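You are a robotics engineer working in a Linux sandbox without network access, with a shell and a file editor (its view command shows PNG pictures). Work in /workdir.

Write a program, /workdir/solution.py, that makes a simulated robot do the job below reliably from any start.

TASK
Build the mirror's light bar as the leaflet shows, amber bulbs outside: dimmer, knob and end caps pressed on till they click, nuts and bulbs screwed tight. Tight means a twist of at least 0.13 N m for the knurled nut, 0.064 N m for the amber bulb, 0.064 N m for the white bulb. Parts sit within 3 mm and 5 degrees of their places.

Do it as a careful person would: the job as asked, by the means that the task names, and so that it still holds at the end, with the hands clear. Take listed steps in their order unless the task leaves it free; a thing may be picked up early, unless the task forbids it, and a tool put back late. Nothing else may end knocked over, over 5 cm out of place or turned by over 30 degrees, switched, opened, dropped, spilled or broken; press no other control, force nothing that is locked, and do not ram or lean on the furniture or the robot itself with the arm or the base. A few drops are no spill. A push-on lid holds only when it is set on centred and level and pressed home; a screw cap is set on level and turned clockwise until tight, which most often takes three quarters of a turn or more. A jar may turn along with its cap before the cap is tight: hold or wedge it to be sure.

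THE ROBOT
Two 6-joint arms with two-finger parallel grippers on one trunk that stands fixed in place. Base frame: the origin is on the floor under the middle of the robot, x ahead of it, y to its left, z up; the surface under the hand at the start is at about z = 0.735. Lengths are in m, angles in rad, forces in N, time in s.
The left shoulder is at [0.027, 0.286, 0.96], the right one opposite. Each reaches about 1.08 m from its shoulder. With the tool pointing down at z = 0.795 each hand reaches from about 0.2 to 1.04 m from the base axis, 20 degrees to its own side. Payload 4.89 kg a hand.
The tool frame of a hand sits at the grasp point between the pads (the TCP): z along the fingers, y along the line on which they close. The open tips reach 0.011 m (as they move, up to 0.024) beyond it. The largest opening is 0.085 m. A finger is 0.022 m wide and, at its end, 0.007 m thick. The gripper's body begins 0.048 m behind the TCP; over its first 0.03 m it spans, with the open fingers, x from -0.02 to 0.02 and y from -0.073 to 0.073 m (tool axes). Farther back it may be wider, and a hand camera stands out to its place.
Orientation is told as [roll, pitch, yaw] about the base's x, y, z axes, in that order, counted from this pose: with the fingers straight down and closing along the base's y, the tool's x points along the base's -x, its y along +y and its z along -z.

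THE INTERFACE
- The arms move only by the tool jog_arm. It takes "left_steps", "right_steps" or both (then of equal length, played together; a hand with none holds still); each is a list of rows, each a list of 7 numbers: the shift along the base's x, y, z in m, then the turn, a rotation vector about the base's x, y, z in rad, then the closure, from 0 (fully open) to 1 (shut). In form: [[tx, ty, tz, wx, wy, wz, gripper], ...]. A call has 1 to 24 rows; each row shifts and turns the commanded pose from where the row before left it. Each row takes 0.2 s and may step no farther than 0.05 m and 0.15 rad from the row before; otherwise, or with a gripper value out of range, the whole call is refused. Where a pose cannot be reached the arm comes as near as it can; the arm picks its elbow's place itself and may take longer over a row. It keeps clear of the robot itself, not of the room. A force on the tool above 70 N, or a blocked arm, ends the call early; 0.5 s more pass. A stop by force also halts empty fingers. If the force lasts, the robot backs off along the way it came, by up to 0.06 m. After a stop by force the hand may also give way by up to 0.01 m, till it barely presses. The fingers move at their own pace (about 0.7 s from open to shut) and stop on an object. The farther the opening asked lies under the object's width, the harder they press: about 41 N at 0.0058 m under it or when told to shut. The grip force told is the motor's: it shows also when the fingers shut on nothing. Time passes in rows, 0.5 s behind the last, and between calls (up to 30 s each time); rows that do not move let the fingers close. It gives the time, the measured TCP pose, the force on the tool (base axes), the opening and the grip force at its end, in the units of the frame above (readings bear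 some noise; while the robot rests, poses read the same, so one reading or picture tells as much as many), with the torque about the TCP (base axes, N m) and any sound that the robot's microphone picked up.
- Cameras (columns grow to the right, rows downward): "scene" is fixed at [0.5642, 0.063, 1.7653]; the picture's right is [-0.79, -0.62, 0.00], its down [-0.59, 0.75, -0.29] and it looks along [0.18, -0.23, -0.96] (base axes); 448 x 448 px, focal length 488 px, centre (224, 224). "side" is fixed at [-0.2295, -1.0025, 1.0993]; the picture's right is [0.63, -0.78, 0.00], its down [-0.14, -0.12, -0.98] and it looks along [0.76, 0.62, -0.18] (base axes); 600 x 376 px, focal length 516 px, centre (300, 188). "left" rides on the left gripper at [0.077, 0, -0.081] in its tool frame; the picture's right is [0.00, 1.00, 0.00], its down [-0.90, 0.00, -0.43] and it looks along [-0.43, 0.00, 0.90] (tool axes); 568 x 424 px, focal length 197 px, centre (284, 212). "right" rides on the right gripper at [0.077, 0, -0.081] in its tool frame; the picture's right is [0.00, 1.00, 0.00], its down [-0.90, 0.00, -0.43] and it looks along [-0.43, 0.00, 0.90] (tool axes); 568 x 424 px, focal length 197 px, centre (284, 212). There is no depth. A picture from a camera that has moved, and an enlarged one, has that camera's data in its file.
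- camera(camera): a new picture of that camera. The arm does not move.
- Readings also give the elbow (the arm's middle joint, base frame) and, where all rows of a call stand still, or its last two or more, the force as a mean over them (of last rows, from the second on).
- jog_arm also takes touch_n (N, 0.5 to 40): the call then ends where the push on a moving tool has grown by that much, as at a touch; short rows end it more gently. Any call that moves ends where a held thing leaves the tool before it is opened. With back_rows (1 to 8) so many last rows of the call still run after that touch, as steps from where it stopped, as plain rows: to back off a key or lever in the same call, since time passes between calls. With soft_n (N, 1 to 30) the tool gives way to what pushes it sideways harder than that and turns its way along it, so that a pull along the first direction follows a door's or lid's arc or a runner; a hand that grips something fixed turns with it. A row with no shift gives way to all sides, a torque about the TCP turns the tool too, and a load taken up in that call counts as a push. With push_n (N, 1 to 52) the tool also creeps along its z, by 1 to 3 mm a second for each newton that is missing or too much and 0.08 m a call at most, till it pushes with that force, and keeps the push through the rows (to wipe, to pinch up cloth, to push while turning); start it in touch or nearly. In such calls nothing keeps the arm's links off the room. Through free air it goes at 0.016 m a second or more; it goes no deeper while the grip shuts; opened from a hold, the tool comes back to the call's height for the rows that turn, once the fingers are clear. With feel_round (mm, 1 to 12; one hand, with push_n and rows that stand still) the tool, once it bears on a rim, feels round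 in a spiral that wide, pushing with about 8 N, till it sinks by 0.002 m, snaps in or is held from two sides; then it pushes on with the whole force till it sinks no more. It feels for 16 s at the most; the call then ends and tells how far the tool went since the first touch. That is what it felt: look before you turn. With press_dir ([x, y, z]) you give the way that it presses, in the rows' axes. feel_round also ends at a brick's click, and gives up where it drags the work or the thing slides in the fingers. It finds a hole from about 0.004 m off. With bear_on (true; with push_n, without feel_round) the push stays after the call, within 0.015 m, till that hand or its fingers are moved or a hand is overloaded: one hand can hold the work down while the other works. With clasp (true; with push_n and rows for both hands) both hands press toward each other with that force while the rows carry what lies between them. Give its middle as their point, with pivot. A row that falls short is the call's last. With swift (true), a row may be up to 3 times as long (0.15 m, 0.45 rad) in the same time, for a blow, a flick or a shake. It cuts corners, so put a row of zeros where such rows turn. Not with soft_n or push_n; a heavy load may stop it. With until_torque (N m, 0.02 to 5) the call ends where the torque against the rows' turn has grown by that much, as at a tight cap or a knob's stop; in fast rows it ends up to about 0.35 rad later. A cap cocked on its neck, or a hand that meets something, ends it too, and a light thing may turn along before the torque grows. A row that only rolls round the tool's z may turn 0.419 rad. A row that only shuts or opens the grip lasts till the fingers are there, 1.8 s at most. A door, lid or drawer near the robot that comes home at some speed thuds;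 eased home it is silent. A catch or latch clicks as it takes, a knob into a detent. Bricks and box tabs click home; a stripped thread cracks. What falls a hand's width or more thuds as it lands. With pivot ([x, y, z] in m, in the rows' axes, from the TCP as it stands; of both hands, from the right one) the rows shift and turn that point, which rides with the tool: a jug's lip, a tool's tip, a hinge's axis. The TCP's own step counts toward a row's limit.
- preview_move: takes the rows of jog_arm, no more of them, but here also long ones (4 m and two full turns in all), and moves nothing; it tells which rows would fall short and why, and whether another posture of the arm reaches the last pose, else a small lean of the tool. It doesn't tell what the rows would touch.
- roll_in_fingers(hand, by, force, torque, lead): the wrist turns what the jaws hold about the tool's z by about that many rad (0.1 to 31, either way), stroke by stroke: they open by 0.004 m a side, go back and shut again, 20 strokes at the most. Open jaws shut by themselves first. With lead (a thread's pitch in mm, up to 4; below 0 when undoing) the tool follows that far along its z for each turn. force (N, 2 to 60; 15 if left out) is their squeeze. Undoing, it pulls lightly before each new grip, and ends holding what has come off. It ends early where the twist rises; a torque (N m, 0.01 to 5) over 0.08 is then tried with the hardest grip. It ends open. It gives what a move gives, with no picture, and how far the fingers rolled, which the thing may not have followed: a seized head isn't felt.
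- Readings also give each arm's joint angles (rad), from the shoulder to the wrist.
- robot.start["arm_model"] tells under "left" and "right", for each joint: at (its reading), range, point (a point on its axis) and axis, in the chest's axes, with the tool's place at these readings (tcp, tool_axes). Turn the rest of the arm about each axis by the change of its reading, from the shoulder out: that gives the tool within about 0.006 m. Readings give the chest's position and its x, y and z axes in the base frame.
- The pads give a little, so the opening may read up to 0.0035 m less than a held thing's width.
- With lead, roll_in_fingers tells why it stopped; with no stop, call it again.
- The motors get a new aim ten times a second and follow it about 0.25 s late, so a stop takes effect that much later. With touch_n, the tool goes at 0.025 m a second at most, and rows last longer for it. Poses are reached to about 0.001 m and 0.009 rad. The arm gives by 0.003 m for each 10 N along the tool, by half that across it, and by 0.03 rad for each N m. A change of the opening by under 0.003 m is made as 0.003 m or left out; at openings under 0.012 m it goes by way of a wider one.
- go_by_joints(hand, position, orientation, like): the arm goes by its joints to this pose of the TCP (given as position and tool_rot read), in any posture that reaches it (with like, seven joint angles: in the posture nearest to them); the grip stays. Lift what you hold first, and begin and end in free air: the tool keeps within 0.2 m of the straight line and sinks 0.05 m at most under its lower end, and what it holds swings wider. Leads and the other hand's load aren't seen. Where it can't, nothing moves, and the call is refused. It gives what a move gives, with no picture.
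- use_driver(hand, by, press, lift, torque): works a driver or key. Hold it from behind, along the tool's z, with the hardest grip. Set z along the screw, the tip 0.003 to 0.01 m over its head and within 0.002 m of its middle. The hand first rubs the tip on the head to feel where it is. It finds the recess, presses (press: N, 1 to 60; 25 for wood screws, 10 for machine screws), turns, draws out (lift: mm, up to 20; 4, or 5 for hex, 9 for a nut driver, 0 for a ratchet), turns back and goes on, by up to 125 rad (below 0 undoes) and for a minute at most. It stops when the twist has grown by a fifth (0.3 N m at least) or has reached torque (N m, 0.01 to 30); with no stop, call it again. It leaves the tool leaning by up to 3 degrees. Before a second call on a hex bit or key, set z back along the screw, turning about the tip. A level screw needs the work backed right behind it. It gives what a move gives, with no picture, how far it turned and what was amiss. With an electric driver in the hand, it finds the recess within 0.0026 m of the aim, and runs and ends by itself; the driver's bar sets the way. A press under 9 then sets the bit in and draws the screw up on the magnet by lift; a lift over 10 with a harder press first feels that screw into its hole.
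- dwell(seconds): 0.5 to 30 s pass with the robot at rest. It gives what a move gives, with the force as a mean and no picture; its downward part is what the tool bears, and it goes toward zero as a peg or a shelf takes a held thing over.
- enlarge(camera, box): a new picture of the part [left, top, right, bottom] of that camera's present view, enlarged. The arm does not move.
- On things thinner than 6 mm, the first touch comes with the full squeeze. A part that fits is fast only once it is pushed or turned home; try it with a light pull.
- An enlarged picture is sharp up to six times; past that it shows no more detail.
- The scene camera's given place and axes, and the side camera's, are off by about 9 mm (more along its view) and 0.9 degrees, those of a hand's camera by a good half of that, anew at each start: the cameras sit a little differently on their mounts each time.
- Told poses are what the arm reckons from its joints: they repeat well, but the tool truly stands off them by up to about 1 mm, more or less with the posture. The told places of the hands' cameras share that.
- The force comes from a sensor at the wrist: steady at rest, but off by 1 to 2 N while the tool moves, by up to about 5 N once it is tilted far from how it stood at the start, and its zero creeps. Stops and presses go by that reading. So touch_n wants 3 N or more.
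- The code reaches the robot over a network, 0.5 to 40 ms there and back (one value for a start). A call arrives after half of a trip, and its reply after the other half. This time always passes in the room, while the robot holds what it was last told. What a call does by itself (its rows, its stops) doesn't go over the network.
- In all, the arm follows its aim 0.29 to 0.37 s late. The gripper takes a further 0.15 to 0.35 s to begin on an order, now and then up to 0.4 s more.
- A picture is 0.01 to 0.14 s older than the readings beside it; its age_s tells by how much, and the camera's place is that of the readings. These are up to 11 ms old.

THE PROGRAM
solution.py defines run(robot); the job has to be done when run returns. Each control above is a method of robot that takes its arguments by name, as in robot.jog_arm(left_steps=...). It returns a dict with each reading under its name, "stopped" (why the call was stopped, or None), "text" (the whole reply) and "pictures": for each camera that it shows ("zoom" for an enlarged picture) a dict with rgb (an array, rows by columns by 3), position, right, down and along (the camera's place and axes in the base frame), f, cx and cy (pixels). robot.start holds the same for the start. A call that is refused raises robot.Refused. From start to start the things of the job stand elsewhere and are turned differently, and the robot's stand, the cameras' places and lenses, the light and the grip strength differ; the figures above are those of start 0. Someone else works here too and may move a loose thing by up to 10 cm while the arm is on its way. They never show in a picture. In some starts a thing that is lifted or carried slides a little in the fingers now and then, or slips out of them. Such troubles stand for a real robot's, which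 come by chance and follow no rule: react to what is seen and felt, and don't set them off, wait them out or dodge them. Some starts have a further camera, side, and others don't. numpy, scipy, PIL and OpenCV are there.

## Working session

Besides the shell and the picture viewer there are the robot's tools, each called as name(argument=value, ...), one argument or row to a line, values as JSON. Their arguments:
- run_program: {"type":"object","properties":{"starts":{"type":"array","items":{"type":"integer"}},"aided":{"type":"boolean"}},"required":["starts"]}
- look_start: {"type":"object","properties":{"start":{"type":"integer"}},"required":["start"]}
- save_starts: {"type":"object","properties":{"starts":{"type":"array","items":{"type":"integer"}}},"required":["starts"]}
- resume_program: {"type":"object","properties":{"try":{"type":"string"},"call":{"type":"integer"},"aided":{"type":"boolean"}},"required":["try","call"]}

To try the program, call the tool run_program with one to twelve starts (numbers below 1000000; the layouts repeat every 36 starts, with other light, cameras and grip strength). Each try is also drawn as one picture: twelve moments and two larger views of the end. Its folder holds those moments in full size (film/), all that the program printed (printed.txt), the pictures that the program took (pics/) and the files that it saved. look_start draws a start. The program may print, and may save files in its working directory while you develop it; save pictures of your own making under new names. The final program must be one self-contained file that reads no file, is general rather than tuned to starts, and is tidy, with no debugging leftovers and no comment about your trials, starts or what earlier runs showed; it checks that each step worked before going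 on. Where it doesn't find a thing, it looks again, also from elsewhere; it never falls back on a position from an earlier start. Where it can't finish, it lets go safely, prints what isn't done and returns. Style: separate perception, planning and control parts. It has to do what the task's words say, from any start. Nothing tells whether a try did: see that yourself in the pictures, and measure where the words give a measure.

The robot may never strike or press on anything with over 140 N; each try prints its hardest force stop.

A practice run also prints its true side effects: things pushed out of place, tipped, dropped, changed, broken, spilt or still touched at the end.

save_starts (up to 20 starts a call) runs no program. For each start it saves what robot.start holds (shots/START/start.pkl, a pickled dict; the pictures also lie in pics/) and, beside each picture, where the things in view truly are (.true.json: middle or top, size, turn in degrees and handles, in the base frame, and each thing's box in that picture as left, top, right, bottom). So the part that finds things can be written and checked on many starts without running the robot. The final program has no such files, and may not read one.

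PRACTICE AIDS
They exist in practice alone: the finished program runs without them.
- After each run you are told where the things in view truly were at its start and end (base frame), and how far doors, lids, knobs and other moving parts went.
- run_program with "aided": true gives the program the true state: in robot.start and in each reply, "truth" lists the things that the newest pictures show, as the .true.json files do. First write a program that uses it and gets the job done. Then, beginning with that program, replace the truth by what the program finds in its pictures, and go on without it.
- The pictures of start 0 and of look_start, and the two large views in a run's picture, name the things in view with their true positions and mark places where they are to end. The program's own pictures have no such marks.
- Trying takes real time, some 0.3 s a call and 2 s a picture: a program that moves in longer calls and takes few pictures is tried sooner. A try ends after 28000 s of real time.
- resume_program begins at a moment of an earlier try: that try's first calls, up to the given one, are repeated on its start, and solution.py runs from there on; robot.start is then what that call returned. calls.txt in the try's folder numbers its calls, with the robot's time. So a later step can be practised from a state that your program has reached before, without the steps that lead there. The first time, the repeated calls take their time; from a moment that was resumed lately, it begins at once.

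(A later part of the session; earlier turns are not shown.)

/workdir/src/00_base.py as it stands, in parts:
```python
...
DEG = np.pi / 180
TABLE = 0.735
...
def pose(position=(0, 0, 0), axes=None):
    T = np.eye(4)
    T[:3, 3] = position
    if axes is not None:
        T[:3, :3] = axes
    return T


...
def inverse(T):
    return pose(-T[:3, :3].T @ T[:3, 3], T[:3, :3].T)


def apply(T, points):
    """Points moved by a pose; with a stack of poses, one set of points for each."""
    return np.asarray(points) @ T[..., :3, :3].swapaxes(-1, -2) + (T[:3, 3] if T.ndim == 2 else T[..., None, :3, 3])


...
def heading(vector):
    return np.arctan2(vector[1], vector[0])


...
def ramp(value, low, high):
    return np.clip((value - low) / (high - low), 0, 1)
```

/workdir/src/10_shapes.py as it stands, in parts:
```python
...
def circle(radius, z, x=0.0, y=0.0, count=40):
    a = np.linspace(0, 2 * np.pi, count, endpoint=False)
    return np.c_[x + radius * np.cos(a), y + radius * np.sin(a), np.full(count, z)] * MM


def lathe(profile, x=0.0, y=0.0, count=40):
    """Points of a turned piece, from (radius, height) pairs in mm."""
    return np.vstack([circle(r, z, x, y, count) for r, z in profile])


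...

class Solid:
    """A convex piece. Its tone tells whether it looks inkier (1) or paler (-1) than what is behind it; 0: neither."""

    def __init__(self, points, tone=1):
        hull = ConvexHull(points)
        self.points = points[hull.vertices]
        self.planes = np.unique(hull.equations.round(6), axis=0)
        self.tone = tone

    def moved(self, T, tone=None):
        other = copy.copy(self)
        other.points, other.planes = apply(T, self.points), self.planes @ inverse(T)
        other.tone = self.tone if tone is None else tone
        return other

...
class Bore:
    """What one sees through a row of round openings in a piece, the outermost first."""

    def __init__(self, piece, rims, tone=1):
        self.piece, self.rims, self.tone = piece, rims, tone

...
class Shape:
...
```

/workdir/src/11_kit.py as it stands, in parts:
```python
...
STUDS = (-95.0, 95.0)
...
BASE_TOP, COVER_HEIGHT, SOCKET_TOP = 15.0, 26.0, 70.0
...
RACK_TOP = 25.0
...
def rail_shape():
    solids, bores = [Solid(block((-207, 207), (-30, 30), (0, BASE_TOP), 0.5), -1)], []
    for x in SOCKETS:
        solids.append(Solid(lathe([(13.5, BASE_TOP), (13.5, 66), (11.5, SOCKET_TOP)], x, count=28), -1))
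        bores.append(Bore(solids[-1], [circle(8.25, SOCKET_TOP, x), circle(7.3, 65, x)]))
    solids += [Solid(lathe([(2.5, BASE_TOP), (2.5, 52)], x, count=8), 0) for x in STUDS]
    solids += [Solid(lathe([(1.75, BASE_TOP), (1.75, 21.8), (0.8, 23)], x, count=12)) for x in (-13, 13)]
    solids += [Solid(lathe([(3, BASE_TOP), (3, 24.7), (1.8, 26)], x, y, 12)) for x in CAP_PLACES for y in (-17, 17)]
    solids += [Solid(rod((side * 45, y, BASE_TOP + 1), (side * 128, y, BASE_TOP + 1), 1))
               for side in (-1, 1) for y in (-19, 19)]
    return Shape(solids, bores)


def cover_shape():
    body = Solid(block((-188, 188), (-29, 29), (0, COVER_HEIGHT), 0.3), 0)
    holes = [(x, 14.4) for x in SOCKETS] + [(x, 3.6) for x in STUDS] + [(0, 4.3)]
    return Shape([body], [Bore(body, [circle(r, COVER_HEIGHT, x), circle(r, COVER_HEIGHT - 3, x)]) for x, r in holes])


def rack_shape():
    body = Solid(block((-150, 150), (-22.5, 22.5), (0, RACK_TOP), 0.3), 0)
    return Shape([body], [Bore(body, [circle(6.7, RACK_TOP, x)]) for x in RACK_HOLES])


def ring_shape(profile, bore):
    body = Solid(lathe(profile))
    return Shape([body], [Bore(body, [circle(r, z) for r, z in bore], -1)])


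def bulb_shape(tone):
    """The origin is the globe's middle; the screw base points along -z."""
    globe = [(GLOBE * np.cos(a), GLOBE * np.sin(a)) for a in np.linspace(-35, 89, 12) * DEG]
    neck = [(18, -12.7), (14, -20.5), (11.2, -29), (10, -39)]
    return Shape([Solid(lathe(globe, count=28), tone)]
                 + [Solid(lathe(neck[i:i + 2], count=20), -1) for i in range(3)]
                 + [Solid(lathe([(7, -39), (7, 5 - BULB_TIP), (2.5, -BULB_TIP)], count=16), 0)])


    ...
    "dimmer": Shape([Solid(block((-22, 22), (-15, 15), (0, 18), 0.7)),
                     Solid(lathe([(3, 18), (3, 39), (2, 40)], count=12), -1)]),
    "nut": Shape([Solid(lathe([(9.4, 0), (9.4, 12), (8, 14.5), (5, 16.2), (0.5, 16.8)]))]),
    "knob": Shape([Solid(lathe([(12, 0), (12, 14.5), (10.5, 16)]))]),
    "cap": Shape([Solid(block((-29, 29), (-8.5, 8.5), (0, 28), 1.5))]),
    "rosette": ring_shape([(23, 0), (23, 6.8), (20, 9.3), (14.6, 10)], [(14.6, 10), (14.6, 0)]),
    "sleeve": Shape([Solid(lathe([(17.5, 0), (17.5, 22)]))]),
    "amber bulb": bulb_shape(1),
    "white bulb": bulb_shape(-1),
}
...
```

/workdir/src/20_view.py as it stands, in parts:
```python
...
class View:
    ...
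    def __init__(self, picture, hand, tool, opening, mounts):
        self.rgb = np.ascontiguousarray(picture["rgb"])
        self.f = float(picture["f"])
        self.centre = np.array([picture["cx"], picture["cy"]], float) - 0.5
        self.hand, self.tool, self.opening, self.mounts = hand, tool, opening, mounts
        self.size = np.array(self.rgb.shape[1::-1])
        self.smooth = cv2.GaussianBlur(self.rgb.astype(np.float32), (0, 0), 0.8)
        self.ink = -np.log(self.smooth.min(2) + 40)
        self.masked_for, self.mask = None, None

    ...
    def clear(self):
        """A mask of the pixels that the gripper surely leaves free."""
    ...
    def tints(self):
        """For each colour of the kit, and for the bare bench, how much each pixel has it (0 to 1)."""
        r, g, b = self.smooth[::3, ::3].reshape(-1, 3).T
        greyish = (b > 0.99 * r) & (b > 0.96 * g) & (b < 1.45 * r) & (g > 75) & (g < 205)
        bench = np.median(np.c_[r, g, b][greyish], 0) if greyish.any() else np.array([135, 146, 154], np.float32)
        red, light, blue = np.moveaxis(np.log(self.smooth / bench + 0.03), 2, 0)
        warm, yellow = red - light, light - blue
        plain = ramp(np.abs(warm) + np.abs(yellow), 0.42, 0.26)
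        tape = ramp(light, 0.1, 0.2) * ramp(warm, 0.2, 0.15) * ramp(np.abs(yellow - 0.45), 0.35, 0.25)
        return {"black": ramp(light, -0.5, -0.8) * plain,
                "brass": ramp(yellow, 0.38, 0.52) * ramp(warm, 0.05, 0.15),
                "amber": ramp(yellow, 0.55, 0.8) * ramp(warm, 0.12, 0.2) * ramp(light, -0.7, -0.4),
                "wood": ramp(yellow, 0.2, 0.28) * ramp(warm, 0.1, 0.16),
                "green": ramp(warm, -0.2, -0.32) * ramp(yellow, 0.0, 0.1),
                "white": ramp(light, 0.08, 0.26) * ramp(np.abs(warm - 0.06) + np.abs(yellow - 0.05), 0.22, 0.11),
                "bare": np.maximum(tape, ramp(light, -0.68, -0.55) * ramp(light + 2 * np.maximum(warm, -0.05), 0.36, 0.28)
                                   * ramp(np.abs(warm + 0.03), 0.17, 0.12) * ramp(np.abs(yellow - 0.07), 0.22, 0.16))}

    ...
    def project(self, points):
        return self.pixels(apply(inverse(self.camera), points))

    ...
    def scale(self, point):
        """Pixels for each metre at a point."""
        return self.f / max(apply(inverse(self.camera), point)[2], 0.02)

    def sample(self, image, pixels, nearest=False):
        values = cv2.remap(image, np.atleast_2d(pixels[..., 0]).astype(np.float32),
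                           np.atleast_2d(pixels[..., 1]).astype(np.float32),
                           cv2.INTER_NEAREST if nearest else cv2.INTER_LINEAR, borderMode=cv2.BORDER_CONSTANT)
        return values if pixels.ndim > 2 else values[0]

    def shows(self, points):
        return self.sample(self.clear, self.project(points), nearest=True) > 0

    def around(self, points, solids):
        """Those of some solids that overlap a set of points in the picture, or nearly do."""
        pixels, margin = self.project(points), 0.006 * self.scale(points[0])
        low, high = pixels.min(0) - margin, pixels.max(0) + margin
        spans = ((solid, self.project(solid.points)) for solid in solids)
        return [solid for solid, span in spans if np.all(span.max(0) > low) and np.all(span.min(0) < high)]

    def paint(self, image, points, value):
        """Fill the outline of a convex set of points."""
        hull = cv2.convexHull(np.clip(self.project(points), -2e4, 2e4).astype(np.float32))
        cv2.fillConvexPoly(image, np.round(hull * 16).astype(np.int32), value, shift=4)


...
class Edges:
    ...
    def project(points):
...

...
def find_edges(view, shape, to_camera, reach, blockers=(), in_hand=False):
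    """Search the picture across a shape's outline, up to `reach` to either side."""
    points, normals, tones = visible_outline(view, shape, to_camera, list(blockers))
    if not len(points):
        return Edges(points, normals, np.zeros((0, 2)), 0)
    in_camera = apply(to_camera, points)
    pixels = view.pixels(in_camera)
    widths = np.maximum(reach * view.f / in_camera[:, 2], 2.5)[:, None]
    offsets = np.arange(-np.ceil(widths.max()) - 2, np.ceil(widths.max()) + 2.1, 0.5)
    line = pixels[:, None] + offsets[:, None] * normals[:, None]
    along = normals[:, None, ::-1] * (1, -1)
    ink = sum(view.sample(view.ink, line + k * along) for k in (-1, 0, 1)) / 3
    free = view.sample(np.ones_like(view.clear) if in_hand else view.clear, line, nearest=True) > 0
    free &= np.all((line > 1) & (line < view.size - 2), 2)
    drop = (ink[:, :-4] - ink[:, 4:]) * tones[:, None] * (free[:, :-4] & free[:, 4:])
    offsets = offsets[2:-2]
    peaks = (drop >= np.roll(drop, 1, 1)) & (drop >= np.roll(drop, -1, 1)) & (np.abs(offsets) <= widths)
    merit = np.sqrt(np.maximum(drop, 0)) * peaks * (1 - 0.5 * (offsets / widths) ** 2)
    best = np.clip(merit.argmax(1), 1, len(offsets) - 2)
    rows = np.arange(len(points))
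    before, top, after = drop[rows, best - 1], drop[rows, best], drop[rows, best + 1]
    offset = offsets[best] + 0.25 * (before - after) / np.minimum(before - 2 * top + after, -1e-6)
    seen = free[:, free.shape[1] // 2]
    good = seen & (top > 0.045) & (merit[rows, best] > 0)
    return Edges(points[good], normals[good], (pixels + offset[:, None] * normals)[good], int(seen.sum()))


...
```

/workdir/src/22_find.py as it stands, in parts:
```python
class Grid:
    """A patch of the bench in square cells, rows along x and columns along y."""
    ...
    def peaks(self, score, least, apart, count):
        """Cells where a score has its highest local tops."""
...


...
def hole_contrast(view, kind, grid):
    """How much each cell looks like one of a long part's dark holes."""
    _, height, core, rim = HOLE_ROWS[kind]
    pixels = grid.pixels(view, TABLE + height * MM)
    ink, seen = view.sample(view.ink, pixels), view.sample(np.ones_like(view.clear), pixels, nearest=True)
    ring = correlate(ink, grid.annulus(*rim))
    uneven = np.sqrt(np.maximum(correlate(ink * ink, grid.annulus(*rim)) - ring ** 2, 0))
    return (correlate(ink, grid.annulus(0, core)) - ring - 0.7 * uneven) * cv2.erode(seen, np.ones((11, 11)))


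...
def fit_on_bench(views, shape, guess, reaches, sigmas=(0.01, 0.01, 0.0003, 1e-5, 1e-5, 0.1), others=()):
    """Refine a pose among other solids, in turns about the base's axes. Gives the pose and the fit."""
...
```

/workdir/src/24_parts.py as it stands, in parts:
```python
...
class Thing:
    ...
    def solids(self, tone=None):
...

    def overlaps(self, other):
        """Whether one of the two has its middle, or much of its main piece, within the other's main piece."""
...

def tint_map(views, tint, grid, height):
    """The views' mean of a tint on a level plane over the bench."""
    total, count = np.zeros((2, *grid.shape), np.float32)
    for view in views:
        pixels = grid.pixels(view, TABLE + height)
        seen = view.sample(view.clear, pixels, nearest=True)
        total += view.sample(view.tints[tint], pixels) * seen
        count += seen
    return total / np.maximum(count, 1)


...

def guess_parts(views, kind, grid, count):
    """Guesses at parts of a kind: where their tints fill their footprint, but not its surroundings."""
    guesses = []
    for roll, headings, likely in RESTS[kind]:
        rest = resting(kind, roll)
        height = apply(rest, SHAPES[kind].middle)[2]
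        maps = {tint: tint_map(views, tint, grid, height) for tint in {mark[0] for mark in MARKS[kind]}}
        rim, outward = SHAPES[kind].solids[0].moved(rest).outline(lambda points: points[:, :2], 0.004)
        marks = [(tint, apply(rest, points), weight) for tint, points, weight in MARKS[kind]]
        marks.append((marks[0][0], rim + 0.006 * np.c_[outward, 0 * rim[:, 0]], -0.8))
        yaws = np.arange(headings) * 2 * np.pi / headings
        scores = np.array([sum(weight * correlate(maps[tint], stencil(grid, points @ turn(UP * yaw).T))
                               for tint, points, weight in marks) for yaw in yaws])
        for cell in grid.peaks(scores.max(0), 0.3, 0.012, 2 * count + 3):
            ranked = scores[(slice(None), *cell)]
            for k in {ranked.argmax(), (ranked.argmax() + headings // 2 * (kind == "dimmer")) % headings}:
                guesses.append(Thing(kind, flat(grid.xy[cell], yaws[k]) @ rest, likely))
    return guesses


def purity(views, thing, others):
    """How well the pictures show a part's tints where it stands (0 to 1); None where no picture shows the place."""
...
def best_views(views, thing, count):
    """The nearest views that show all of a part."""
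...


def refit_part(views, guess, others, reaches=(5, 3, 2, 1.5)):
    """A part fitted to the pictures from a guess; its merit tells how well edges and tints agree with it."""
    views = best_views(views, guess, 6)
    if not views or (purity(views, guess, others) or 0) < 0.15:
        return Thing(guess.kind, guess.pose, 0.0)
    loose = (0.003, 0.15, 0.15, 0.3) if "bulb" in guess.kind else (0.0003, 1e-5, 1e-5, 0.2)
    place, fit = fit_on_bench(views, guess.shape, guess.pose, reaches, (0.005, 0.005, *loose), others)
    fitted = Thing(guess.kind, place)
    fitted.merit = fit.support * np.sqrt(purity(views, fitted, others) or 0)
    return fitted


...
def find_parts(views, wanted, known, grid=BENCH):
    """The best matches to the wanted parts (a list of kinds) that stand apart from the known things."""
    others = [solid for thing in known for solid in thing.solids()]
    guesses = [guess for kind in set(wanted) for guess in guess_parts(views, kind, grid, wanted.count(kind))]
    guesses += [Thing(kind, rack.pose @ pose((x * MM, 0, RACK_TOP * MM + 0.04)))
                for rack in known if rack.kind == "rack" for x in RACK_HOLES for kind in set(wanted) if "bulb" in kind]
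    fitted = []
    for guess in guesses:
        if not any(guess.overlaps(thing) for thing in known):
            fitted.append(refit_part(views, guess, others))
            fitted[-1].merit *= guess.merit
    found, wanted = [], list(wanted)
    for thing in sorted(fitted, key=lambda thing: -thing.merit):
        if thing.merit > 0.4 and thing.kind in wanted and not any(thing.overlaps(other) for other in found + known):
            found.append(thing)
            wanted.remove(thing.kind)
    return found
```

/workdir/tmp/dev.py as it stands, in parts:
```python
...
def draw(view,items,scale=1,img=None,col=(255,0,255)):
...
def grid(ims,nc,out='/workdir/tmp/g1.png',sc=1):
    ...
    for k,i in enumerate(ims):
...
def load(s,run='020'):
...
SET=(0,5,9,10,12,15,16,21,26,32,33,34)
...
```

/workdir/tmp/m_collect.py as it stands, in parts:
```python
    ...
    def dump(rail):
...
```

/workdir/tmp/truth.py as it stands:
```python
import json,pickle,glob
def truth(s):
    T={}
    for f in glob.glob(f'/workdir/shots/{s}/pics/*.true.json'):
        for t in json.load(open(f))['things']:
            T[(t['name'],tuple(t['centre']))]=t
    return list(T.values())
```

```bash
cd /workdir && cat >> tmp/dev.py <<'E'
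def load2(s):
    views,_=load(s); m,k=pickle.load(open('/workdir/tmp/cal.pkl','rb'))[s]; views[0].mounts.update(m)
    return views,[Thing(*a) for a in k]
NAMES={'dimmer':'dimmer module','cap':'end cap','nut':'knurled nut','knob':'dimmer knob','sleeve':'lamp sleeve','rosette':'brass rosette','cover':'steel cover'}
WANT=['dimmer']+['nut','cap','amber bulb','white bulb']*2+['knob']+['rosette','sleeve']*4
E
cat > tmp/d1.py <<'E'
exec(open('/workdir/tmp/dev.py').read())
def job(s):
    t1=time.time(); views,known=load2(s)
    found=find_parts(views,WANT*2,known)
    out=[]; TT=truth(s); others=[x for t in known for x in t.solids()]
    for k in dict.fromkeys(WANT):
        row=[]
        for th in [t for t in found if t.kind==k]:
            d=min([np.linalg.norm((np.array(t['centre'])-th.middle)) for t in TT if t['name']==NAMES.get(k)] or [0])
            bv=best_views(views,th,6); p=purity(bv,th,others)
            row.append(f"{th.merit*100:.0f}p{p*100:.0f}n{len(bv)}"+((f"/{d*1000:.0f}" if d>0.003 and k!='dimmer' or d>0.014 else '') if 'bulb' not in k else f"/z{(th.pose[2,3]-TABLE)*1000:.0f},{np.arcsin(th.pose[2,2])/DEG:.0f}"))
        n=WANT.count(k); out.append(k[:3]+' '+' '.join(row[:n])+(' MISS' if len(row)<n else '')+(' ['+' '.join(row[n:])+']' if row[n:] else ''))
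    return f'{s} {time.time()-t1:.0f}s '+' | '.join(out),[(t.kind,t.pose) for k in dict.fromkeys(WANT) for t in [t for t in found if t.kind==k][:WANT.count(k)]]
import multiprocessing as mp
cv2.setNumThreads(1)
S=list(map(int,sys.argv[1:])) or SET
R=mp.Pool(2).map(job,S)
for r in R: print(r[0])
if len(S)==len(SET): pickle.dump({s:r[1] for s,r in zip(S,R)},open('tmp/found.pkl','wb'))
E
OMP_NUM_THREADS=1 python3 tmp/d1.py
```

```text
0 11s dim 80p100n6 | nut 80p90n6 72p89n3 [45p96n2/906 42p99n1/1141] | cap 80p69n3 66p65n6 | amb 65p74n6/z21,15 47p46n6/z22,16 | whi 76p87n6/z23,14 74p89n4/z23,17 | kno 94p98n6 | ros 70p91n4 64p90n6 60p90n6 60p92n5 | sle 80p100n6 71p100n6 65p100n3 59p100n4 [48p83n1/459]
5 11s dim 82p100n1 | nut 84p95n6 83p92n6 [46p76n2/453 42p88n1/457] | cap 94p98n6 82p99n6 | amb  MISS | whi 73p99n6/z23,12 59p83n6/z22,16 | kno 84p95n5 | ros 70p90n4 61p91n6 61p89n5 54p92n6 | sle 81p100n5 73p100n6 70p100n3 60p100n4
9 11s dim 88p100n5 | nut 74p89n6 64p79n3 | cap 73p98n5 69p99n6 | amb 60p65n6/z20,15 MISS | whi 80p100n3/z23,16 77p88n5/z23,15 | kno 58p41n6 | ros 60p83n6 57p83n6 56p86n4 55p88n3 | sle 73p96n6 70p100n6 52p100n6 42p65n2
10 11s dim 63p100n6 | nut 68p78n2 59p86n6 [50p99n2/783 43p96n5/531] | cap 54p96n4 MISS | amb 57p57n5/z21,15 44p36n6/z63,89 | whi 66p85n2/z21,14 MISS | kno 86p99n6 | ros 58p90n6 53p83n6 52p88n6 45p90n6 | sle 52p100n6 49p99n6 45p99n4 40p99n2
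12 11s dim 73p100n6 | nut 86p93n3 82p87n2 [75p100n1/1019 48p99n2/769] | cap 78p85n4 62p98n6 | amb 68p82n6/z21,15 58p68n3/z23,16 | whi 76p90n4/z22,14 64p80n2/z22,14 | kno 78p100n6 | ros 62p85n4 58p80n4 54p87n6 53p90n6 | sle 77p100n3 69p100n6 68p100n6 54p100n6
15 11s dim 91p97n2 | nut 76p97n6 73p88n6 [63p100n2/715] | cap 79p99n6 MISS | amb 73p80n5/z20,15 70p87n6/z20,15 | whi 70p92n6/z22,16 MISS | kno 89p100n6 | ros 66p95n6 63p92n2 60p94n6 56p89n6 | sle 79p98n6 74p100n6 56p100n6 56p100n6
16 11s dim 75p98n4 | nut 72p94n6 70p91n6 | cap 80p98n6 MISS | amb 70p79n6/z22,18 46p49n6/z21,15 | whi 85p100n3/z22,18 66p85n5/z22,21 | kno 93p100n6 | ros 65p87n6 65p88n6 62p87n4 59p92n6 | sle 74p100n3 70p100n6 69p100n6 55p100n6 [40p85n1/513]
21 11s dim 78p97n2 | nut 81p92n6 74p87n6 [70p96n1/760 70p98n1/717] | cap 84p99n6 55p100n6/4 | amb 63p83n6/z20,14 MISS | whi 61p88n2/z22,14 52p69n5/z21,15 [41p86n1/z23,15] | kno 90p100n6 | ros 61p83n5 58p87n6 56p89n6 53p90n6 | sle 77p99n4 74p100n6 63p100n6 51p69n5
26 11s dim 68p99n6 | nut 85p93n4 73p89n6 [55p97n1/862 46p84n1/187] | cap 86p98n6 42p56n1/282 | amb 71p84n4/z20,14 51p58n6/z21,15 | whi 66p100n3/z23,18 66p100n3/z24,14 [41p99n1/z22,16] | kno 91p100n4 [41p85n1/1022] | ros 76p83n6 61p88n6 60p87n4 54p93n6 | sle 90p100n6 84p100n3 77p93n2 77p85n6
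32 11s dim 52p99n6 | nut 49p86n6/3 46p82n6 [43p67n1/709] | cap 81p100n6 MISS | amb 66p66n6/z21,17 MISS | whi 62p68n2/z68,88 46p94n1/z21,16 [43p82n1/z22,17] | kno 67p100n6 | ros 65p83n4 50p85n6 48p86n5 46p90n6 | sle 66p100n6 63p100n6 54p98n4 40p92n2
33 11s dim 65p100n6 | nut 84p86n2 53p82n3 [44p96n1/897] | cap 53p100n6 52p93n6/7 | amb 70p72n4/z20,14 50p46n3/z19,14 | whi 63p75n3/z21,17 42p47n6/z68,89 [40p86n1/z23,16] | kno 54p100n6 | ros 63p88n3 59p88n6 57p75n4 57p80n4 | sle 64p98n6 56p100n5 54p100n6 52p92n4
34 11s dim 77p100n5 | nut 67p96n6 62p100n1/788 [59p88n5 46p83n1/322] | cap 66p100n5 65p100n5 [45p69n1/614] | amb 71p85n5/z21,14 60p61n6/z21,16 | whi 73p99n2/z68,88 69p95n6/z23,15 | kno 61p100n6 | ros 61p91n5 59p93n6 59p86n4 53p91n6 | sle 61p99n4 50p100n6 48p100n3 42p85n1/7
```

```bash
cd /workdir && cat > tmp/a1.py <<'E'
exec(open('/workdir/tmp/dev.py').read())
F=pickle.load(open('tmp/found.pkl','rb'))
res={}
for s in (0,10,32,34,12):
    views,known=load2(s); others=[x for t in known for x in t.solids()]
    for name,fn in (('log',lambda m:-np.log(m+40)),('sqrt',lambda m:-np.sqrt(m/40)),('lin',lambda m:-m/160)):
        for v in views: v.ink=fn(v.smooth.min(2)).astype(np.float32)
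        for k,T in F[s]+[(t.kind,t.pose) for t in known]:
            th=Thing(k,T); bv=best_views(views,th,6) if k not in('rail','cover','rack') else views
            ot=others if k!='rail' else []
            if k in ('cover','rack'): ot=known[0].solids()
            P,fit=fit_on_bench(bv,th.shape,T,(3,2,1.5),others=ot)
            offs=[]
            for v in bv:
                e=find_edges(v,th.shape,inverse(v.camera)@P,0.003,[x.moved(inverse(P)) for x in v.around(th.points,ot)])
                offs+=list(np.sum((e.found-v.project(apply(P,e.points)))*e.normals,1)) if len(e.points) else []
            res.setdefault(k,{}).setdefault(name,[]).append((fit.support,np.median(offs)))
for k in res: print(k.ljust(11),{n:np.mean(r,0).round(2).tolist() for n,r in res[k].items()})
E
python3 tmp/a1.py
```

```text
dimmer      {'log': [0.7, -0.47], 'sqrt': [0.71, -0.44], 'lin': [0.75, -0.28]}
nut         {'log': [0.73, -0.41], 'sqrt': [0.75, -0.36], 'lin': [0.79, -0.23]}
cap         {'log': [0.75, -0.55], 'sqrt': [0.77, -0.52], 'lin': [0.87, -0.37]}
amber bulb  {'log': [0.75, -0.26], 'sqrt': [0.75, -0.26], 'lin': [0.76, -0.28]}
white bulb  {'log': [0.72, 0.37], 'sqrt': [0.74, 0.34], 'lin': [0.8, 0.27]}
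knob        {'log': [0.78, -0.59], 'sqrt': [0.8, -0.54], 'lin': [0.91, -0.38]}
rosette     {'log': [0.6, -0.14], 'sqrt': [0.61, -0.11], 'lin': [0.61, -0.0]}
sleeve      {'log': [0.58, -0.72], 'sqrt': [0.6, -0.7], 'lin': [0.79, -0.39]}
rail        {'log': [0.91, 0.06], 'sqrt': [0.9, 0.04], 'lin': [0.88, 0.06]}
cover       {'log': [0.87, -0.37], 'sqrt': [0.9, -0.29], 'lin': [0.94, 0.09]}
rack        {'log': [0.9, -0.18], 'sqrt': [0.89, -0.19], 'lin': [0.89, 0.13]}
```

```bash
cd /workdir && sed -i "s/(('log',lambda m:-np.log(m+40)),('sqrt',lambda m:-np.sqrt(m\/40)),('lin',lambda m:-m\/160))/(('lin',lambda m:-m\/160),('1.5',lambda m:-(m\/160)**1.5\/1.2),('2.2',lambda m:-(m\/160)**2.2\/1.5))/" tmp/a1.py && cat >> tmp/a1.py <<'E'
views,known=load2(12)
for v in views: v.ink=(-v.smooth.min(2)/160).astype(np.float32)
ims=[]
for k,T in F[12]:
    if k in('rosette','sleeve') and len(ims)<12 or k=='amber bulb':
        th=Thing(k,T)
        for v in best_views(views,th,2):
            e=find_edges(v,th.shape,inverse(v.camera)@T,0.003)
            c=v.project(th.middle).astype(int); sc=3; im=cv2.resize(v.rgb,None,fx=sc,fy=sc,interpolation=cv2.INTER_CUBIC)
            im=draw(v,[(th.shape,T)],sc,im)
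            for q in e.found: q=np.round((q+.5)*sc-.5).astype(int); im[q[1],q[0]]=(0,255,0)
            im=np.pad(im,((150,150),(150,150),(0,0))); ims.append(im[c[1]*sc+30:c[1]*sc+270,c[0]*sc+30:c[0]*sc+270])
grid(ims,6)
E
python3 tmp/a1.py
```

```text
dimmer      {'lin': [0.75, -0.28], '1.5': [0.76, -0.14], '2.2': [0.71, 0.02]}
nut         {'lin': [0.79, -0.23], '1.5': [0.82, -0.15], '2.2': [0.81, -0.01]}
cap         {'lin': [0.87, -0.37], '1.5': [0.93, -0.23], '2.2': [0.93, -0.05]}
amber bulb  {'lin': [0.76, -0.28], '1.5': [0.74, -0.28], '2.2': [0.67, -0.22]}
white bulb  {'lin': [0.8, 0.27], '1.5': [0.83, 0.18], '2.2': [0.84, 0.08]}
knob        {'lin': [0.91, -0.38], '1.5': [0.93, -0.18], '2.2': [0.93, 0.02]}
rosette     {'lin': [0.61, -0.0], '1.5': [0.6, 0.11], '2.2': [0.55, 0.23]}
sleeve      {'lin': [0.79, -0.39], '1.5': [0.91, -0.18], '2.2': [0.92, 0.03]}
rail        {'lin': [0.88, 0.06], '1.5': [0.85, 0.07], '2.2': [0.82, 0.07]}
cover       {'lin': [0.94, 0.09], '1.5': [0.89, 0.32], '2.2': [0.76, 0.49]}
rack        {'lin': [0.89, 0.13], '1.5': [0.84, 0.37], '2.2': [0.73, 0.55]}
```

View /workdir/tmp/g1.png

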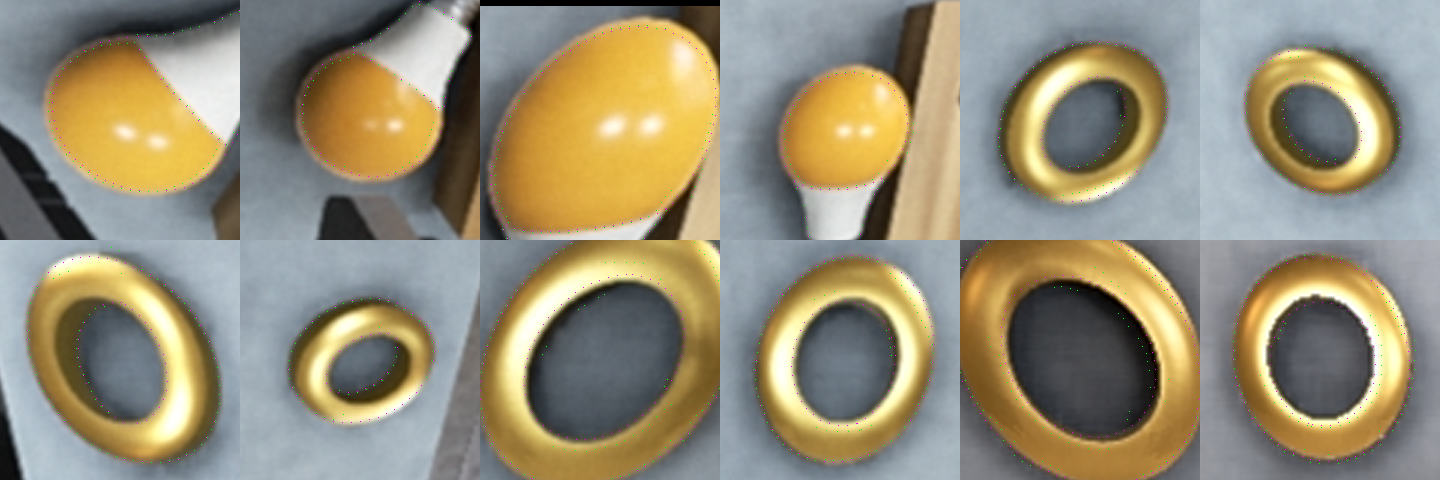

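```bash
cd /workdir && python3 - <<'E'
p='src/20_view.py'; s=open(p).read()
s=s.replace("""        self.ink = -np.log(self.smooth.min(2) + 40)
""","""        self.darkness = -(self.smooth.min(2) / 160) ** 1.25
        self.yellowness = self.smooth @ np.array([0.5, 0.5, -1], np.float32) / 120
""")
s=s.replace("""    ink = sum(view.sample(view.ink, line + k * along) for k in (-1, 0, 1)) / 3
""","""    darkness, yellowness = (sum(view.sample(image, line + k * along) for k in (-1, 0, 1)) / 3
                            for image in (view.darkness, view.yellowness))
    ink = np.sign(tones)[:, None] * np.where(np.abs(tones)[:, None] == YELLOW, yellowness, darkness)
""")
s=s.replace("drop = (ink[:, :-4] - ink[:, 4:]) * tones[:, None] * (free","drop = (ink[:, :-4] - ink[:, 4:]) * (free")
open(p,'w').write(s)
p='src/22_find.py'; s=open(p).read()
s=s.replace("""    ink, seen = view.sample(view.ink, pixels), view.sample(np.ones_like(view.clear), pixels, nearest=True)
""","""    ink = -np.log(view.sample(view.smooth.min(2), pixels) + 40)
    seen = view.sample(np.ones_like(view.clear), pixels, nearest=True)
""")
open(p,'w').write(s)
p='src/10_shapes.py'; s=open(p).read()
s=s.replace('''class Solid:
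    """A convex piece. Its tone tells whether it looks inkier (1) or paler (-1) than what is behind it; 0: neither."""

    def __init__(self, points, tone=1):''','''# Tones: how a piece stands out from what is behind it.
PLAIN, DARK, PALE, YELLOW, BLUISH = 0, 1, -1, 2, -2


class Solid:
    """A convex piece."""

    def __init__(self, points, tone=DARK):''')
s=s.replace("def __init__(self, piece, rims, tone=1):","def __init__(self, piece, rims, tone=DARK):")
open(p,'w').write(s)
p='src/11_kit.py'; s=open(p).read()
s=s.replace("(0, BASE_TOP), 0.5), -1)]","(0, BASE_TOP), 0.5), PALE)]").replace("x, count=28), -1))","x, count=28), PALE))").replace("x, count=8), 0) for x in STUDS]","x, count=8), PLAIN) for x in STUDS]")
s=s.replace("(0, COVER_HEIGHT), 0.3), 0)","(0, COVER_HEIGHT), 0.3), PLAIN)").replace("(0, RACK_TOP), 0.3), 0)","(0, RACK_TOP), 0.3), PLAIN)")
s=s.replace('''def ring_shape(profile, bore):
    body = Solid(lathe(profile))
    return Shape([body], [Bore(body, [circle(r, z) for r, z in bore], -1)])''','''def rosette_shape():
    body = Solid(lathe([(23, 0), (23, 6.8), (20, 9.3), (14.6, 10)]), YELLOW)
    return Shape([body], [Bore(body, [circle(14.6, 10), circle(14.6, 0)], BLUISH)])''')
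s=s.replace('''ring_shape([(23, 0), (23, 6.8), (20, 9.3), (14.6, 10)], [(14.6, 10), (14.6, 0)])''','rosette_shape()')
s=s.replace("count=20), -1) for i in range(3)]","count=20), PALE) for i in range(3)]").replace("count=16), 0)])","count=16), PLAIN)])")
s=s.replace("(2, 40)], count=12), -1)])","(2, 40)], count=12), PALE)])").replace("(0.5, 16.8)]))])","(0.5, 16.8)]), YELLOW)])")
s=s.replace("bulb_shape(1)","bulb_shape(YELLOW)").replace("bulb_shape(-1)","bulb_shape(PALE)")
open(p,'w').write(s)
E
OMP_NUM_THREADS=1 python3 tmp/d1.py | sed 's/p[0-9]*n6//g'
```

```text
0 10s dim 77 | nut 76 56p93n3 [47p100n1/347 42p99n1/1141] | cap 82p69n3 70 | amb 81/z23,17 62/z22,16 | whi 83p89n4/z22,17 81/z22,15 | kno 96 | ros 80p91n4 78 68 66p94n5 | sle 100p100n3 99 97p100n4 95
5 9s dim 80p100n1 | nut 78 73 [58p100n1/489 42p91n1/456] | cap 96 95 [49p68n1/555 44p100n1/573] | amb 52/z22,15 47p31n5/z66,89 | whi 83/z23,13 73/z23,17 | kno 96p93n5 | ros 79 73 72p90n4 70p90n5 | sle 100p100n5 99p100n5 98 83p100n3
9 10s dim 91p100n5 | nut 67 50p80n3 | cap 87p97n5 85 [57p66n1/234 54p67n1/290] | amb 62/z22,18 MISS | whi 87p100n3/z22,17 83p89n5/z22,16 | kno 62 | ros 73 72p84n3 70p86n4 67 | sle 99 98 97 81p65n2
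10 9s dim 89 | nut 46 41p81n2 | cap 86p95n4 43p67n1/469 | amb 71p65n5/z22,20 57/z66,89 | whi 82p84n2/z21,15 67/z23,19 | kno 94 | ros 71 69 63 62 | sle 93 87p100n2 78 77p100n4
12 9s dim 75 | nut 56p86n2 54p91n3 | cap 85 82p85n4 | amb 83/z22,19 67p62n3/z24,20 | whi 88p90n4/z22,16 72p80n2/z22,15 | kno 94 | ros 76 70 62p80n4 58p86n4 | sle 96p100n3 96 91 90
15 10s dim 91p97n2 | nut 68 68 [45p100n2/717] | cap 94 MISS | amb 85/z22,20 84p91n5/z21,20 | whi 83/z22,17 MISS | kno 95 | ros 76p89n2 71 61 60 | sle 100 99 94 89
16 9s dim 75p98n4 | nut 71 63 | cap 98 MISS | amb 73/z22,23 64/z22,15 | whi 88p100n3/z22,18 66p86n5/z22,21 | kno 99 | ros 73 69 67 64p87n4 | sle 100 100 100p99n3 98
21 10s dim 84p98n2 | nut 62 57 [55p99n1/719] | cap 93 93 | amb 77/z21,17 52p32n4/z65,89 | whi 72p88n2/z22,15 63p67n5/z22,17 [44p86n1/z23,16] | kno 98 | ros 71 67 60 56p82n5 | sle 100 98 89p99n5 82p72n5
26 10s dim 67 | nut 85p93n4 69 [46p85n1/189] | cap 89 MISS | amb 85p85n4/z22,19 66/z22,17 | whi 91p100n3/z22,15 80p100n3/z23,17 | kno 100p100n4 | ros 79 70 67 67p86n4 | sle 100 99p100n3 90p93n2 79
32 10s dim 51 | nut 58 45 | cap 96 54p67n1/400 | amb 70/z22,21 55p35n4/z21,16 | whi 71p68n2/z68,88 45p94n1/z21,16 | kno 79 | ros 72p84n4 54 50 49p87n5 | sle 92p92n2 87 74 73p98n4
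33 10s dim 80 | nut 46p84n3 MISS | cap 87 81 | amb 75p75n4/z21,19 63p51n3/z21,18 | whi 70p73n3/z21,16 47/z67,89 [41p89n1/z23,18] | kno 82 | ros 61p79n4 58 53p86n3 52p72n4 | sle 87 86p100n5 85 77p92n4
34 10s dim 88p100n5 | nut 67 47p86n5 [45p92n1/236 44p100n1/790] | cap 93p100n5 92p100n5 [56p67n1/559 52p67n1/496] | amb 83p82n5/z22,17 65/z22,20 | whi 89p100n2/z67,89 81/z22,16 | kno 99 [47p92n2/883] | ros 76 70 68p86n4 64p92n5 | sle 93 87p99n4 78p100n3 60p85n1
```

```bash
cd /workdir && cat > tmp/a1.py <<'E'
exec(open('/workdir/tmp/dev.py').read())
F=pickle.load(open('tmp/found.pkl','rb'))
res={}
for s in (0,10,32,34,12,33):
    views,known=load2(s); others=[x for t in known for x in t.solids()]
    Y=lambda v:v.smooth@np.array([.5,.5,-1],np.float32)/120
    LY=lambda v,c=20:np.log((v.smooth[...,:2].mean(2)+c)/(v.smooth[...,2]+c))
    for name,fn in (('y',Y),('y+.5d',lambda v:Y(v)+.5*v.darkness),('y+d',lambda v:Y(v)+v.darkness),('logy',LY),('logy+.4d',lambda v:LY(v)+.4*v.darkness)):
        for v in views: v.yellowness=fn(v).astype(np.float32)
        for k,T in F[s]:
            if k not in('nut','rosette','amber bulb'): continue
            th=Thing(k,T); bv=best_views(views,th,6); ot=others
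            P,fit=fit_on_bench(bv,th.shape,T,(3,2,1.5),others=ot)
            offs=[]
            for v in bv:
                e=find_edges(v,th.shape,inverse(v.camera)@P,0.003,[x.moved(inverse(P)) for x in v.around(th.points,ot)])
                offs+=list(np.sum((e.found-v.project(apply(P,e.points)))*e.normals,1)) if len(e.points) else []
            res.setdefault(k,{}).setdefault(name,[]).append((fit.support,np.median(offs)))
for k in res: print(k.ljust(11),{n:np.mean(r,0).round(2).tolist() for n,r in res[k].items()})
ims=[]
for s,p in ((9,(.92,.17)),(10,(.945,.071)),(15,(.907,.186)),(15,(.81,.195)),(16,(.663,.273)),(26,(.858,.034)),(32,(.922,.158))):
    views,known=load2(s); P=np.array([*p,TABLE+.012]); vs=sorted([v for v in views if v.shows(P[None])[0]],key=lambda v:-v.scale(P))
    for v in (vs+vs+vs+vs)[:4]:
        c=v.project(P).astype(int); im=np.pad(v.rgb,((70,70),(70,70),(0,0)))[c[1]:c[1]+140,c[0]:c[0]+140].copy(); cv2.putText(im,f'{s}:{len(vs)}',(2,14),0,.5,(255,0,0),1); ims.append(im)
grid(ims,8,sc=1.25)
E
python3 tmp/a1.py
```

```text
nut         {'y': [0.57, -0.8], 'y+.5d': [0.74, -0.56], 'y+d': [0.83, -0.44], 'logy': [0.48, -1.02], 'logy+.4d': [0.57, -0.81]}
amber bulb  {'y': [0.9, 0.07], 'y+.5d': [0.89, -0.07], 'y+d': [0.87, -0.15], 'logy': [0.83, -0.22], 'logy+.4d': [0.83, -0.28]}
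rosette     {'y': [0.69, -0.39], 'y+.5d': [0.77, -0.25], 'y+d': [0.74, -0.17], 'logy': [0.65, -0.49], 'logy+.4d': [0.67, -0.38]}
```

View /workdir/tmp/g1.png

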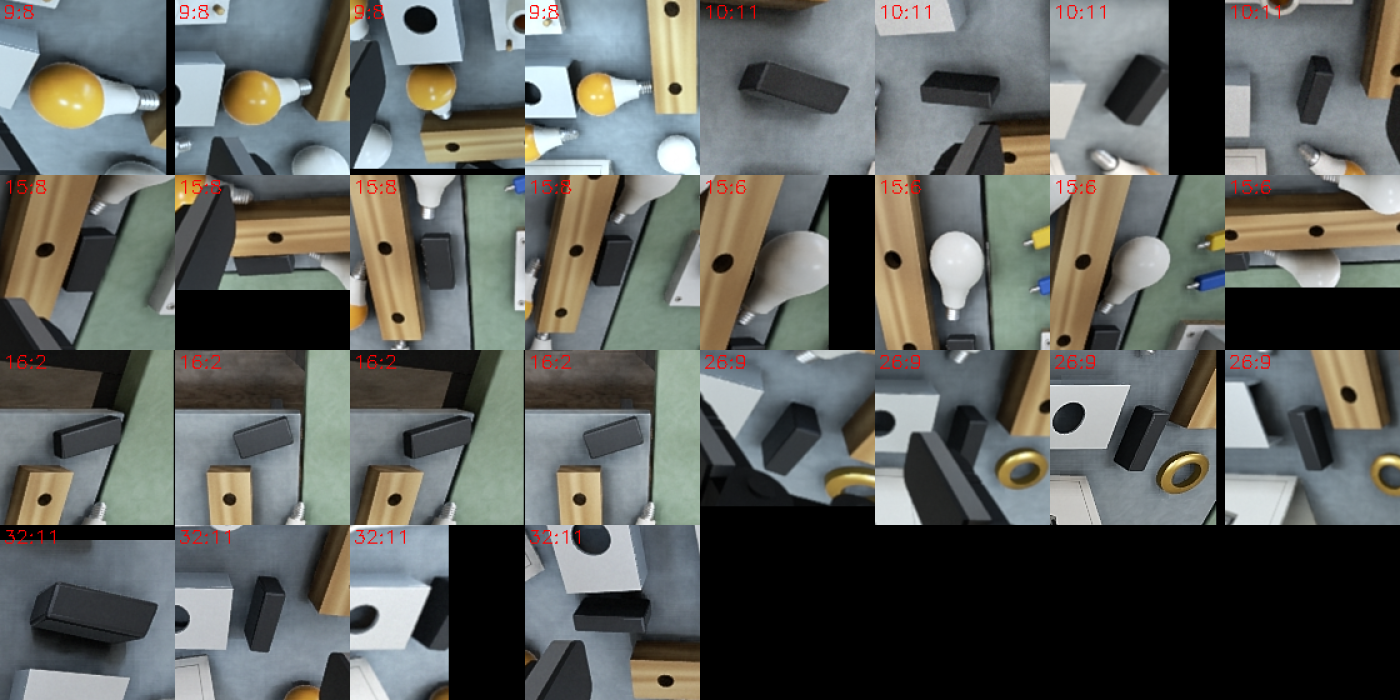

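```bash
cd /workdir && python3 - <<'E'
p='src/20_view.py'; s=open(p).read()
s=s.replace("np.float32) / 120\n","np.float32) / 120 + 0.7 * self.darkness\n")
s=s.replace('"black": ramp(light, -0.5, -0.8) * plain','"black": ramp(light, -0.2, -0.8) * plain')
s=s.replace('''    def shows(self, points):''','''    def beside(self, solids):
        """A mask of the pixels that neither the gripper nor any of some solids covers."""
        mask, to_camera = self.clear.copy(), inverse(self.camera)
        for solid in solids:
            if apply(to_camera, solid.points)[:, 2].max() > 0.01:
                self.paint(mask, solid.points, 0)
        return mask

    def shows(self, points):''')
open(p,'w').write(s)
p='src/24_parts.py'; s=open(p).read()
s=s.replace('''def tint_map(views, tint, grid, height):
    """The views' mean of a tint on a level plane over the bench."""
    total, count = np.zeros((2, *grid.shape), np.float32)
    for view in views:
        pixels = grid.pixels(view, TABLE + height)
        seen = view.sample(view.clear, pixels, nearest=True)
''','''def tint_map(masks, tint, grid, height):
    """The mean of a tint on a level plane over the bench, in the masked pixels of some views."""
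    total, count = np.zeros((2, *grid.shape), np.float32)
    for view, mask in masks.items():
        pixels = grid.pixels(view, TABLE + height)
        seen = view.sample(mask, pixels, nearest=True)
''')
s=s.replace("def guess_parts(views, kind, grid, count):","def guess_parts(masks, kind, grid):").replace("tint_map(views, tint, grid, height) for","tint_map(masks, tint, grid, height) for")
s=s.replace("grid.peaks(scores.max(0), 0.3, 0.012, 2 * count + 3)","grid.peaks(scores.max(0), 0.25, 0.012, 30)")
s=s.replace("    guesses = [guess for kind in set(wanted) for guess in guess_parts(views, kind, grid, wanted.count(kind))]","    masks = {view: view.beside(others) for view in views}\n    guesses = [guess for kind in set(wanted) for guess in guess_parts(masks, kind, grid)]")
s=s.replace("    fitted.merit = fit.support * np.sqrt(purity(views, fitted, others) or 0)","    fitted.merit = fit.support * np.sqrt(purity(views, fitted, others) or 0) * (1 - 0.25 / len(views) ** 2)")
open(p,'w').write(s)
E
OMP_NUM_THREADS=1 python3 tmp/d1.py | sed 's/p[0-9]*n6//g; s/p[0-9]*n[345]//g'
```

```text
0 14s dim 77 | nut 93 82 | cap 88 78 | amb 78/z22,17 62/z22,17 | whi 81/z22,17 81/z22,15 | kno 95 | ros 82 77 74 73 | sle 98 97 95 95
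5 14s dim 60p100n1 | nut 94 89 | cap 96 92 | amb 50/z21,15 42/z66,89 | whi 82/z22,13 73/z23,17 | kno 96 | ros 78 77 76 73 | sle 98 98 98 82
9 15s dim 90 | nut 89 70 | cap 87 84 [50/117 44p68n1/234] | amb 65/z21,17 65/z21,16 | whi 84/z22,17 82/z22,16 | kno 81 | ros 74 72 69 68 | sle 99 97 96 78p69n2
10 14s dim 89 | nut 70 62p80n2 [44p98n2/785] | cap 86 MISS | amb 68/z22,20 55/z65,90 | whi 77p84n2/z21,15 67/z23,19 | kno 94 | ros 71 70 70 68 | sle 93 81p100n2 79 77
12 15s dim 75 | nut 87 83p86n2 | cap 85 84 | amb 77/z22,18 57/z22,17 | whi 86/z22,16 68p80n2/z22,15 | kno 93 | ros 74 71 69 65 | sle 95 94 90 90
15 14s dim 85p97n2 | nut 88 82 [48p100n2/718] | cap 94 72 | amb 83/z21,19 78/z21,19 | whi 82/z22,17 MISS | kno 94 | ros 73 72p91n2 72 67 | sle 99 98 92 89
16 14s dim 74 | nut 89 88 | cap 98 54p81n2/4 | amb 77/z22,22 52/z21,16 | whi 85/z22,18 66/z22,21 [42p96n1/z23,20] | kno 98 | ros 78 76 73 72 | sle 99 99 97 97
21 14s dim 82p98n2 | nut 86 82 [53p97n1/760 41p98n1/718] | cap 93 89 | amb 79/z21,17 51/z64,89 | whi 70/z21,16 68p88n2/z22,15 [42/z23,16] | kno 97 | ros 73 70 70 70 | sle 99 98 88 81
26 13s dim 67 | nut 89 81 | cap 56/8 MISS | amb 83/z21,18 62/z22,17 | whi 88/z22,15 80/z23,17 | kno 98 | ros 87 73 70 69 | sle 99 98 86p97n2 82
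32 12s dim 50 | nut 60 49 | cap 96 MISS | amb 71/z21,20 54/z22,17 | whi 66p68n2/z68,88 MISS | kno 79 | ros 76 58 55 52 | sle 88p96n2 87 75 73
33 12s dim 79 | nut 77 72p86n2 | cap 87 80 | amb 75/z21,19 59/z21,18 | whi 68/z21,16 47/z67,89 | kno 82 | ros 72 69 69 66 | sle 87 86 85 77
34 12s dim 87 | nut 76 69 [47p100n1/790] | cap 92 91 [46/254 44p74n1/559] | amb 83/z22,17 67/z22,19 | whi 84p100n2/z67,89 81/z22,16 | kno 97 [44p94n2/883] | ros 78 76 72 70 | sle 93 86 75 42p90n1
```

```bash
cd /workdir && cat > tmp/a1.py <<'E'
exec(open('/workdir/tmp/dev.py').read())
for s,k,p in ((10,'cap',(.945,.071)),(26,'cap',(.858,.034)),(26,'cap',(.819,-.425)),(32,'cap',(.922,.158)),(15,'white bulb',(.81,.195)),(32,'white bulb',(.78,.28))):
    views,known=load2(s); others=[x for t in known for x in t.solids()]
    G=Grid(np.array(p)-0.06,np.array(p)+0.06)
    print(s,k,p)
    for g in guess_parts({v:v.beside(others) for v in views},k,G):
        f=refit_part(views,g,others); bv=best_views(views,g,6)
        print('   ',g.middle,g.upright,round(heading(g.pose[:,0])/DEG),len(bv),purity(bv,g,others),'->',f.middle,round(f.merit,2),any(g.overlaps(t) for t in known))
E
python3 tmp/a1.py
```

```text
10 cap (0.945, 0.071)
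    [0.945  0.069  0.7435] False 0 6 0.9850950241088867 -> [0.9465 0.0695 0.7435] 0.29 False
    [0.885  0.103  0.7435] False 0 6 0.39711129665374756 -> [0.8883 0.102  0.7435] 0.03 False
    [0.905  0.103  0.7435] False 0 6 0.3338678479194641 -> [0.9077 0.0997 0.7435] 0.05 False
    [0.901 0.107 0.749] True 0 6 0.3102794587612152 -> [0.9001 0.1068 0.7489] 0.13 False
    [0.885 0.107 0.749] True 0 6 0.41387444734573364 -> [0.8855 0.1063 0.7489] 0.17 False
    [0.951 0.075 0.749] True 165 6 0.9332970976829529 -> [0.9459 0.0734 0.7489] 0.43 False
26 cap (0.858, 0.034)
    [0.858  0.034  0.7435] False 0 6 0.9806349277496338 -> [0.8587 0.0361 0.7435] 0.35 False
    [0.864 0.038 0.749] True 165 6 0.9313238859176636 -> [0.8589 0.0375 0.749 ] 0.37 False
    [0.836 0.04  0.749] True 120 6 0.6802699565887451 -> [0.835  0.0385 0.749 ] 0.16 False
    [0.804 0.056 0.749] True 0 6 0.32331809401512146 -> [0.8049 0.0554 0.7489] 0.14 False
26 cap (0.819, -0.425)
    [ 0.817  -0.423   0.7435] False 135 6 0.8664077520370483 -> [ 0.8194 -0.425   0.7435] 0.28 False
    [ 0.877  -0.453   0.7435] False 0 6 0.5023620128631592 -> [ 0.8756 -0.4547  0.7435] 0.06 False
    [ 0.825 -0.431  0.749] True 150 6 0.9460633993148804 -> [ 0.8234 -0.4284  0.7489] 0.58 False
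    [ 0.879 -0.443  0.749] True 120 6 0.5714617967605591 -> [ 0.878  -0.4428  0.749 ] 0.18 False
32 cap (0.922, 0.158)
    [0.92   0.148  0.7435] False 0 6 0.9621599316596985 -> [0.9209 0.1488 0.7435] 0.22 False
    [0.934 0.15  0.749] True 45 6 0.8554757833480835 -> [0.9327 0.148  0.749 ] 0.17 False
    [0.866 0.188 0.749] True 0 6 0.37926948070526123 -> [0.8662 0.1885 0.749 ] 0.11 False
15 white bulb (0.81, 0.195)
    [0.804  0.201  0.7586] False -120 4 0.9076944589614868 -> [0.8021 0.1934 0.7569] 0.78 False
32 white bulb (0.78, 0.28)
    [0.77   0.288  0.7586] False -120 4 0.8837517499923706 -> [0.767  0.2885 0.7583] 0.26 False
    [0.732  0.292  0.7586] False -105 4 0.00968196988105774 -> [0.732  0.292  0.7586] 0.0 False
```

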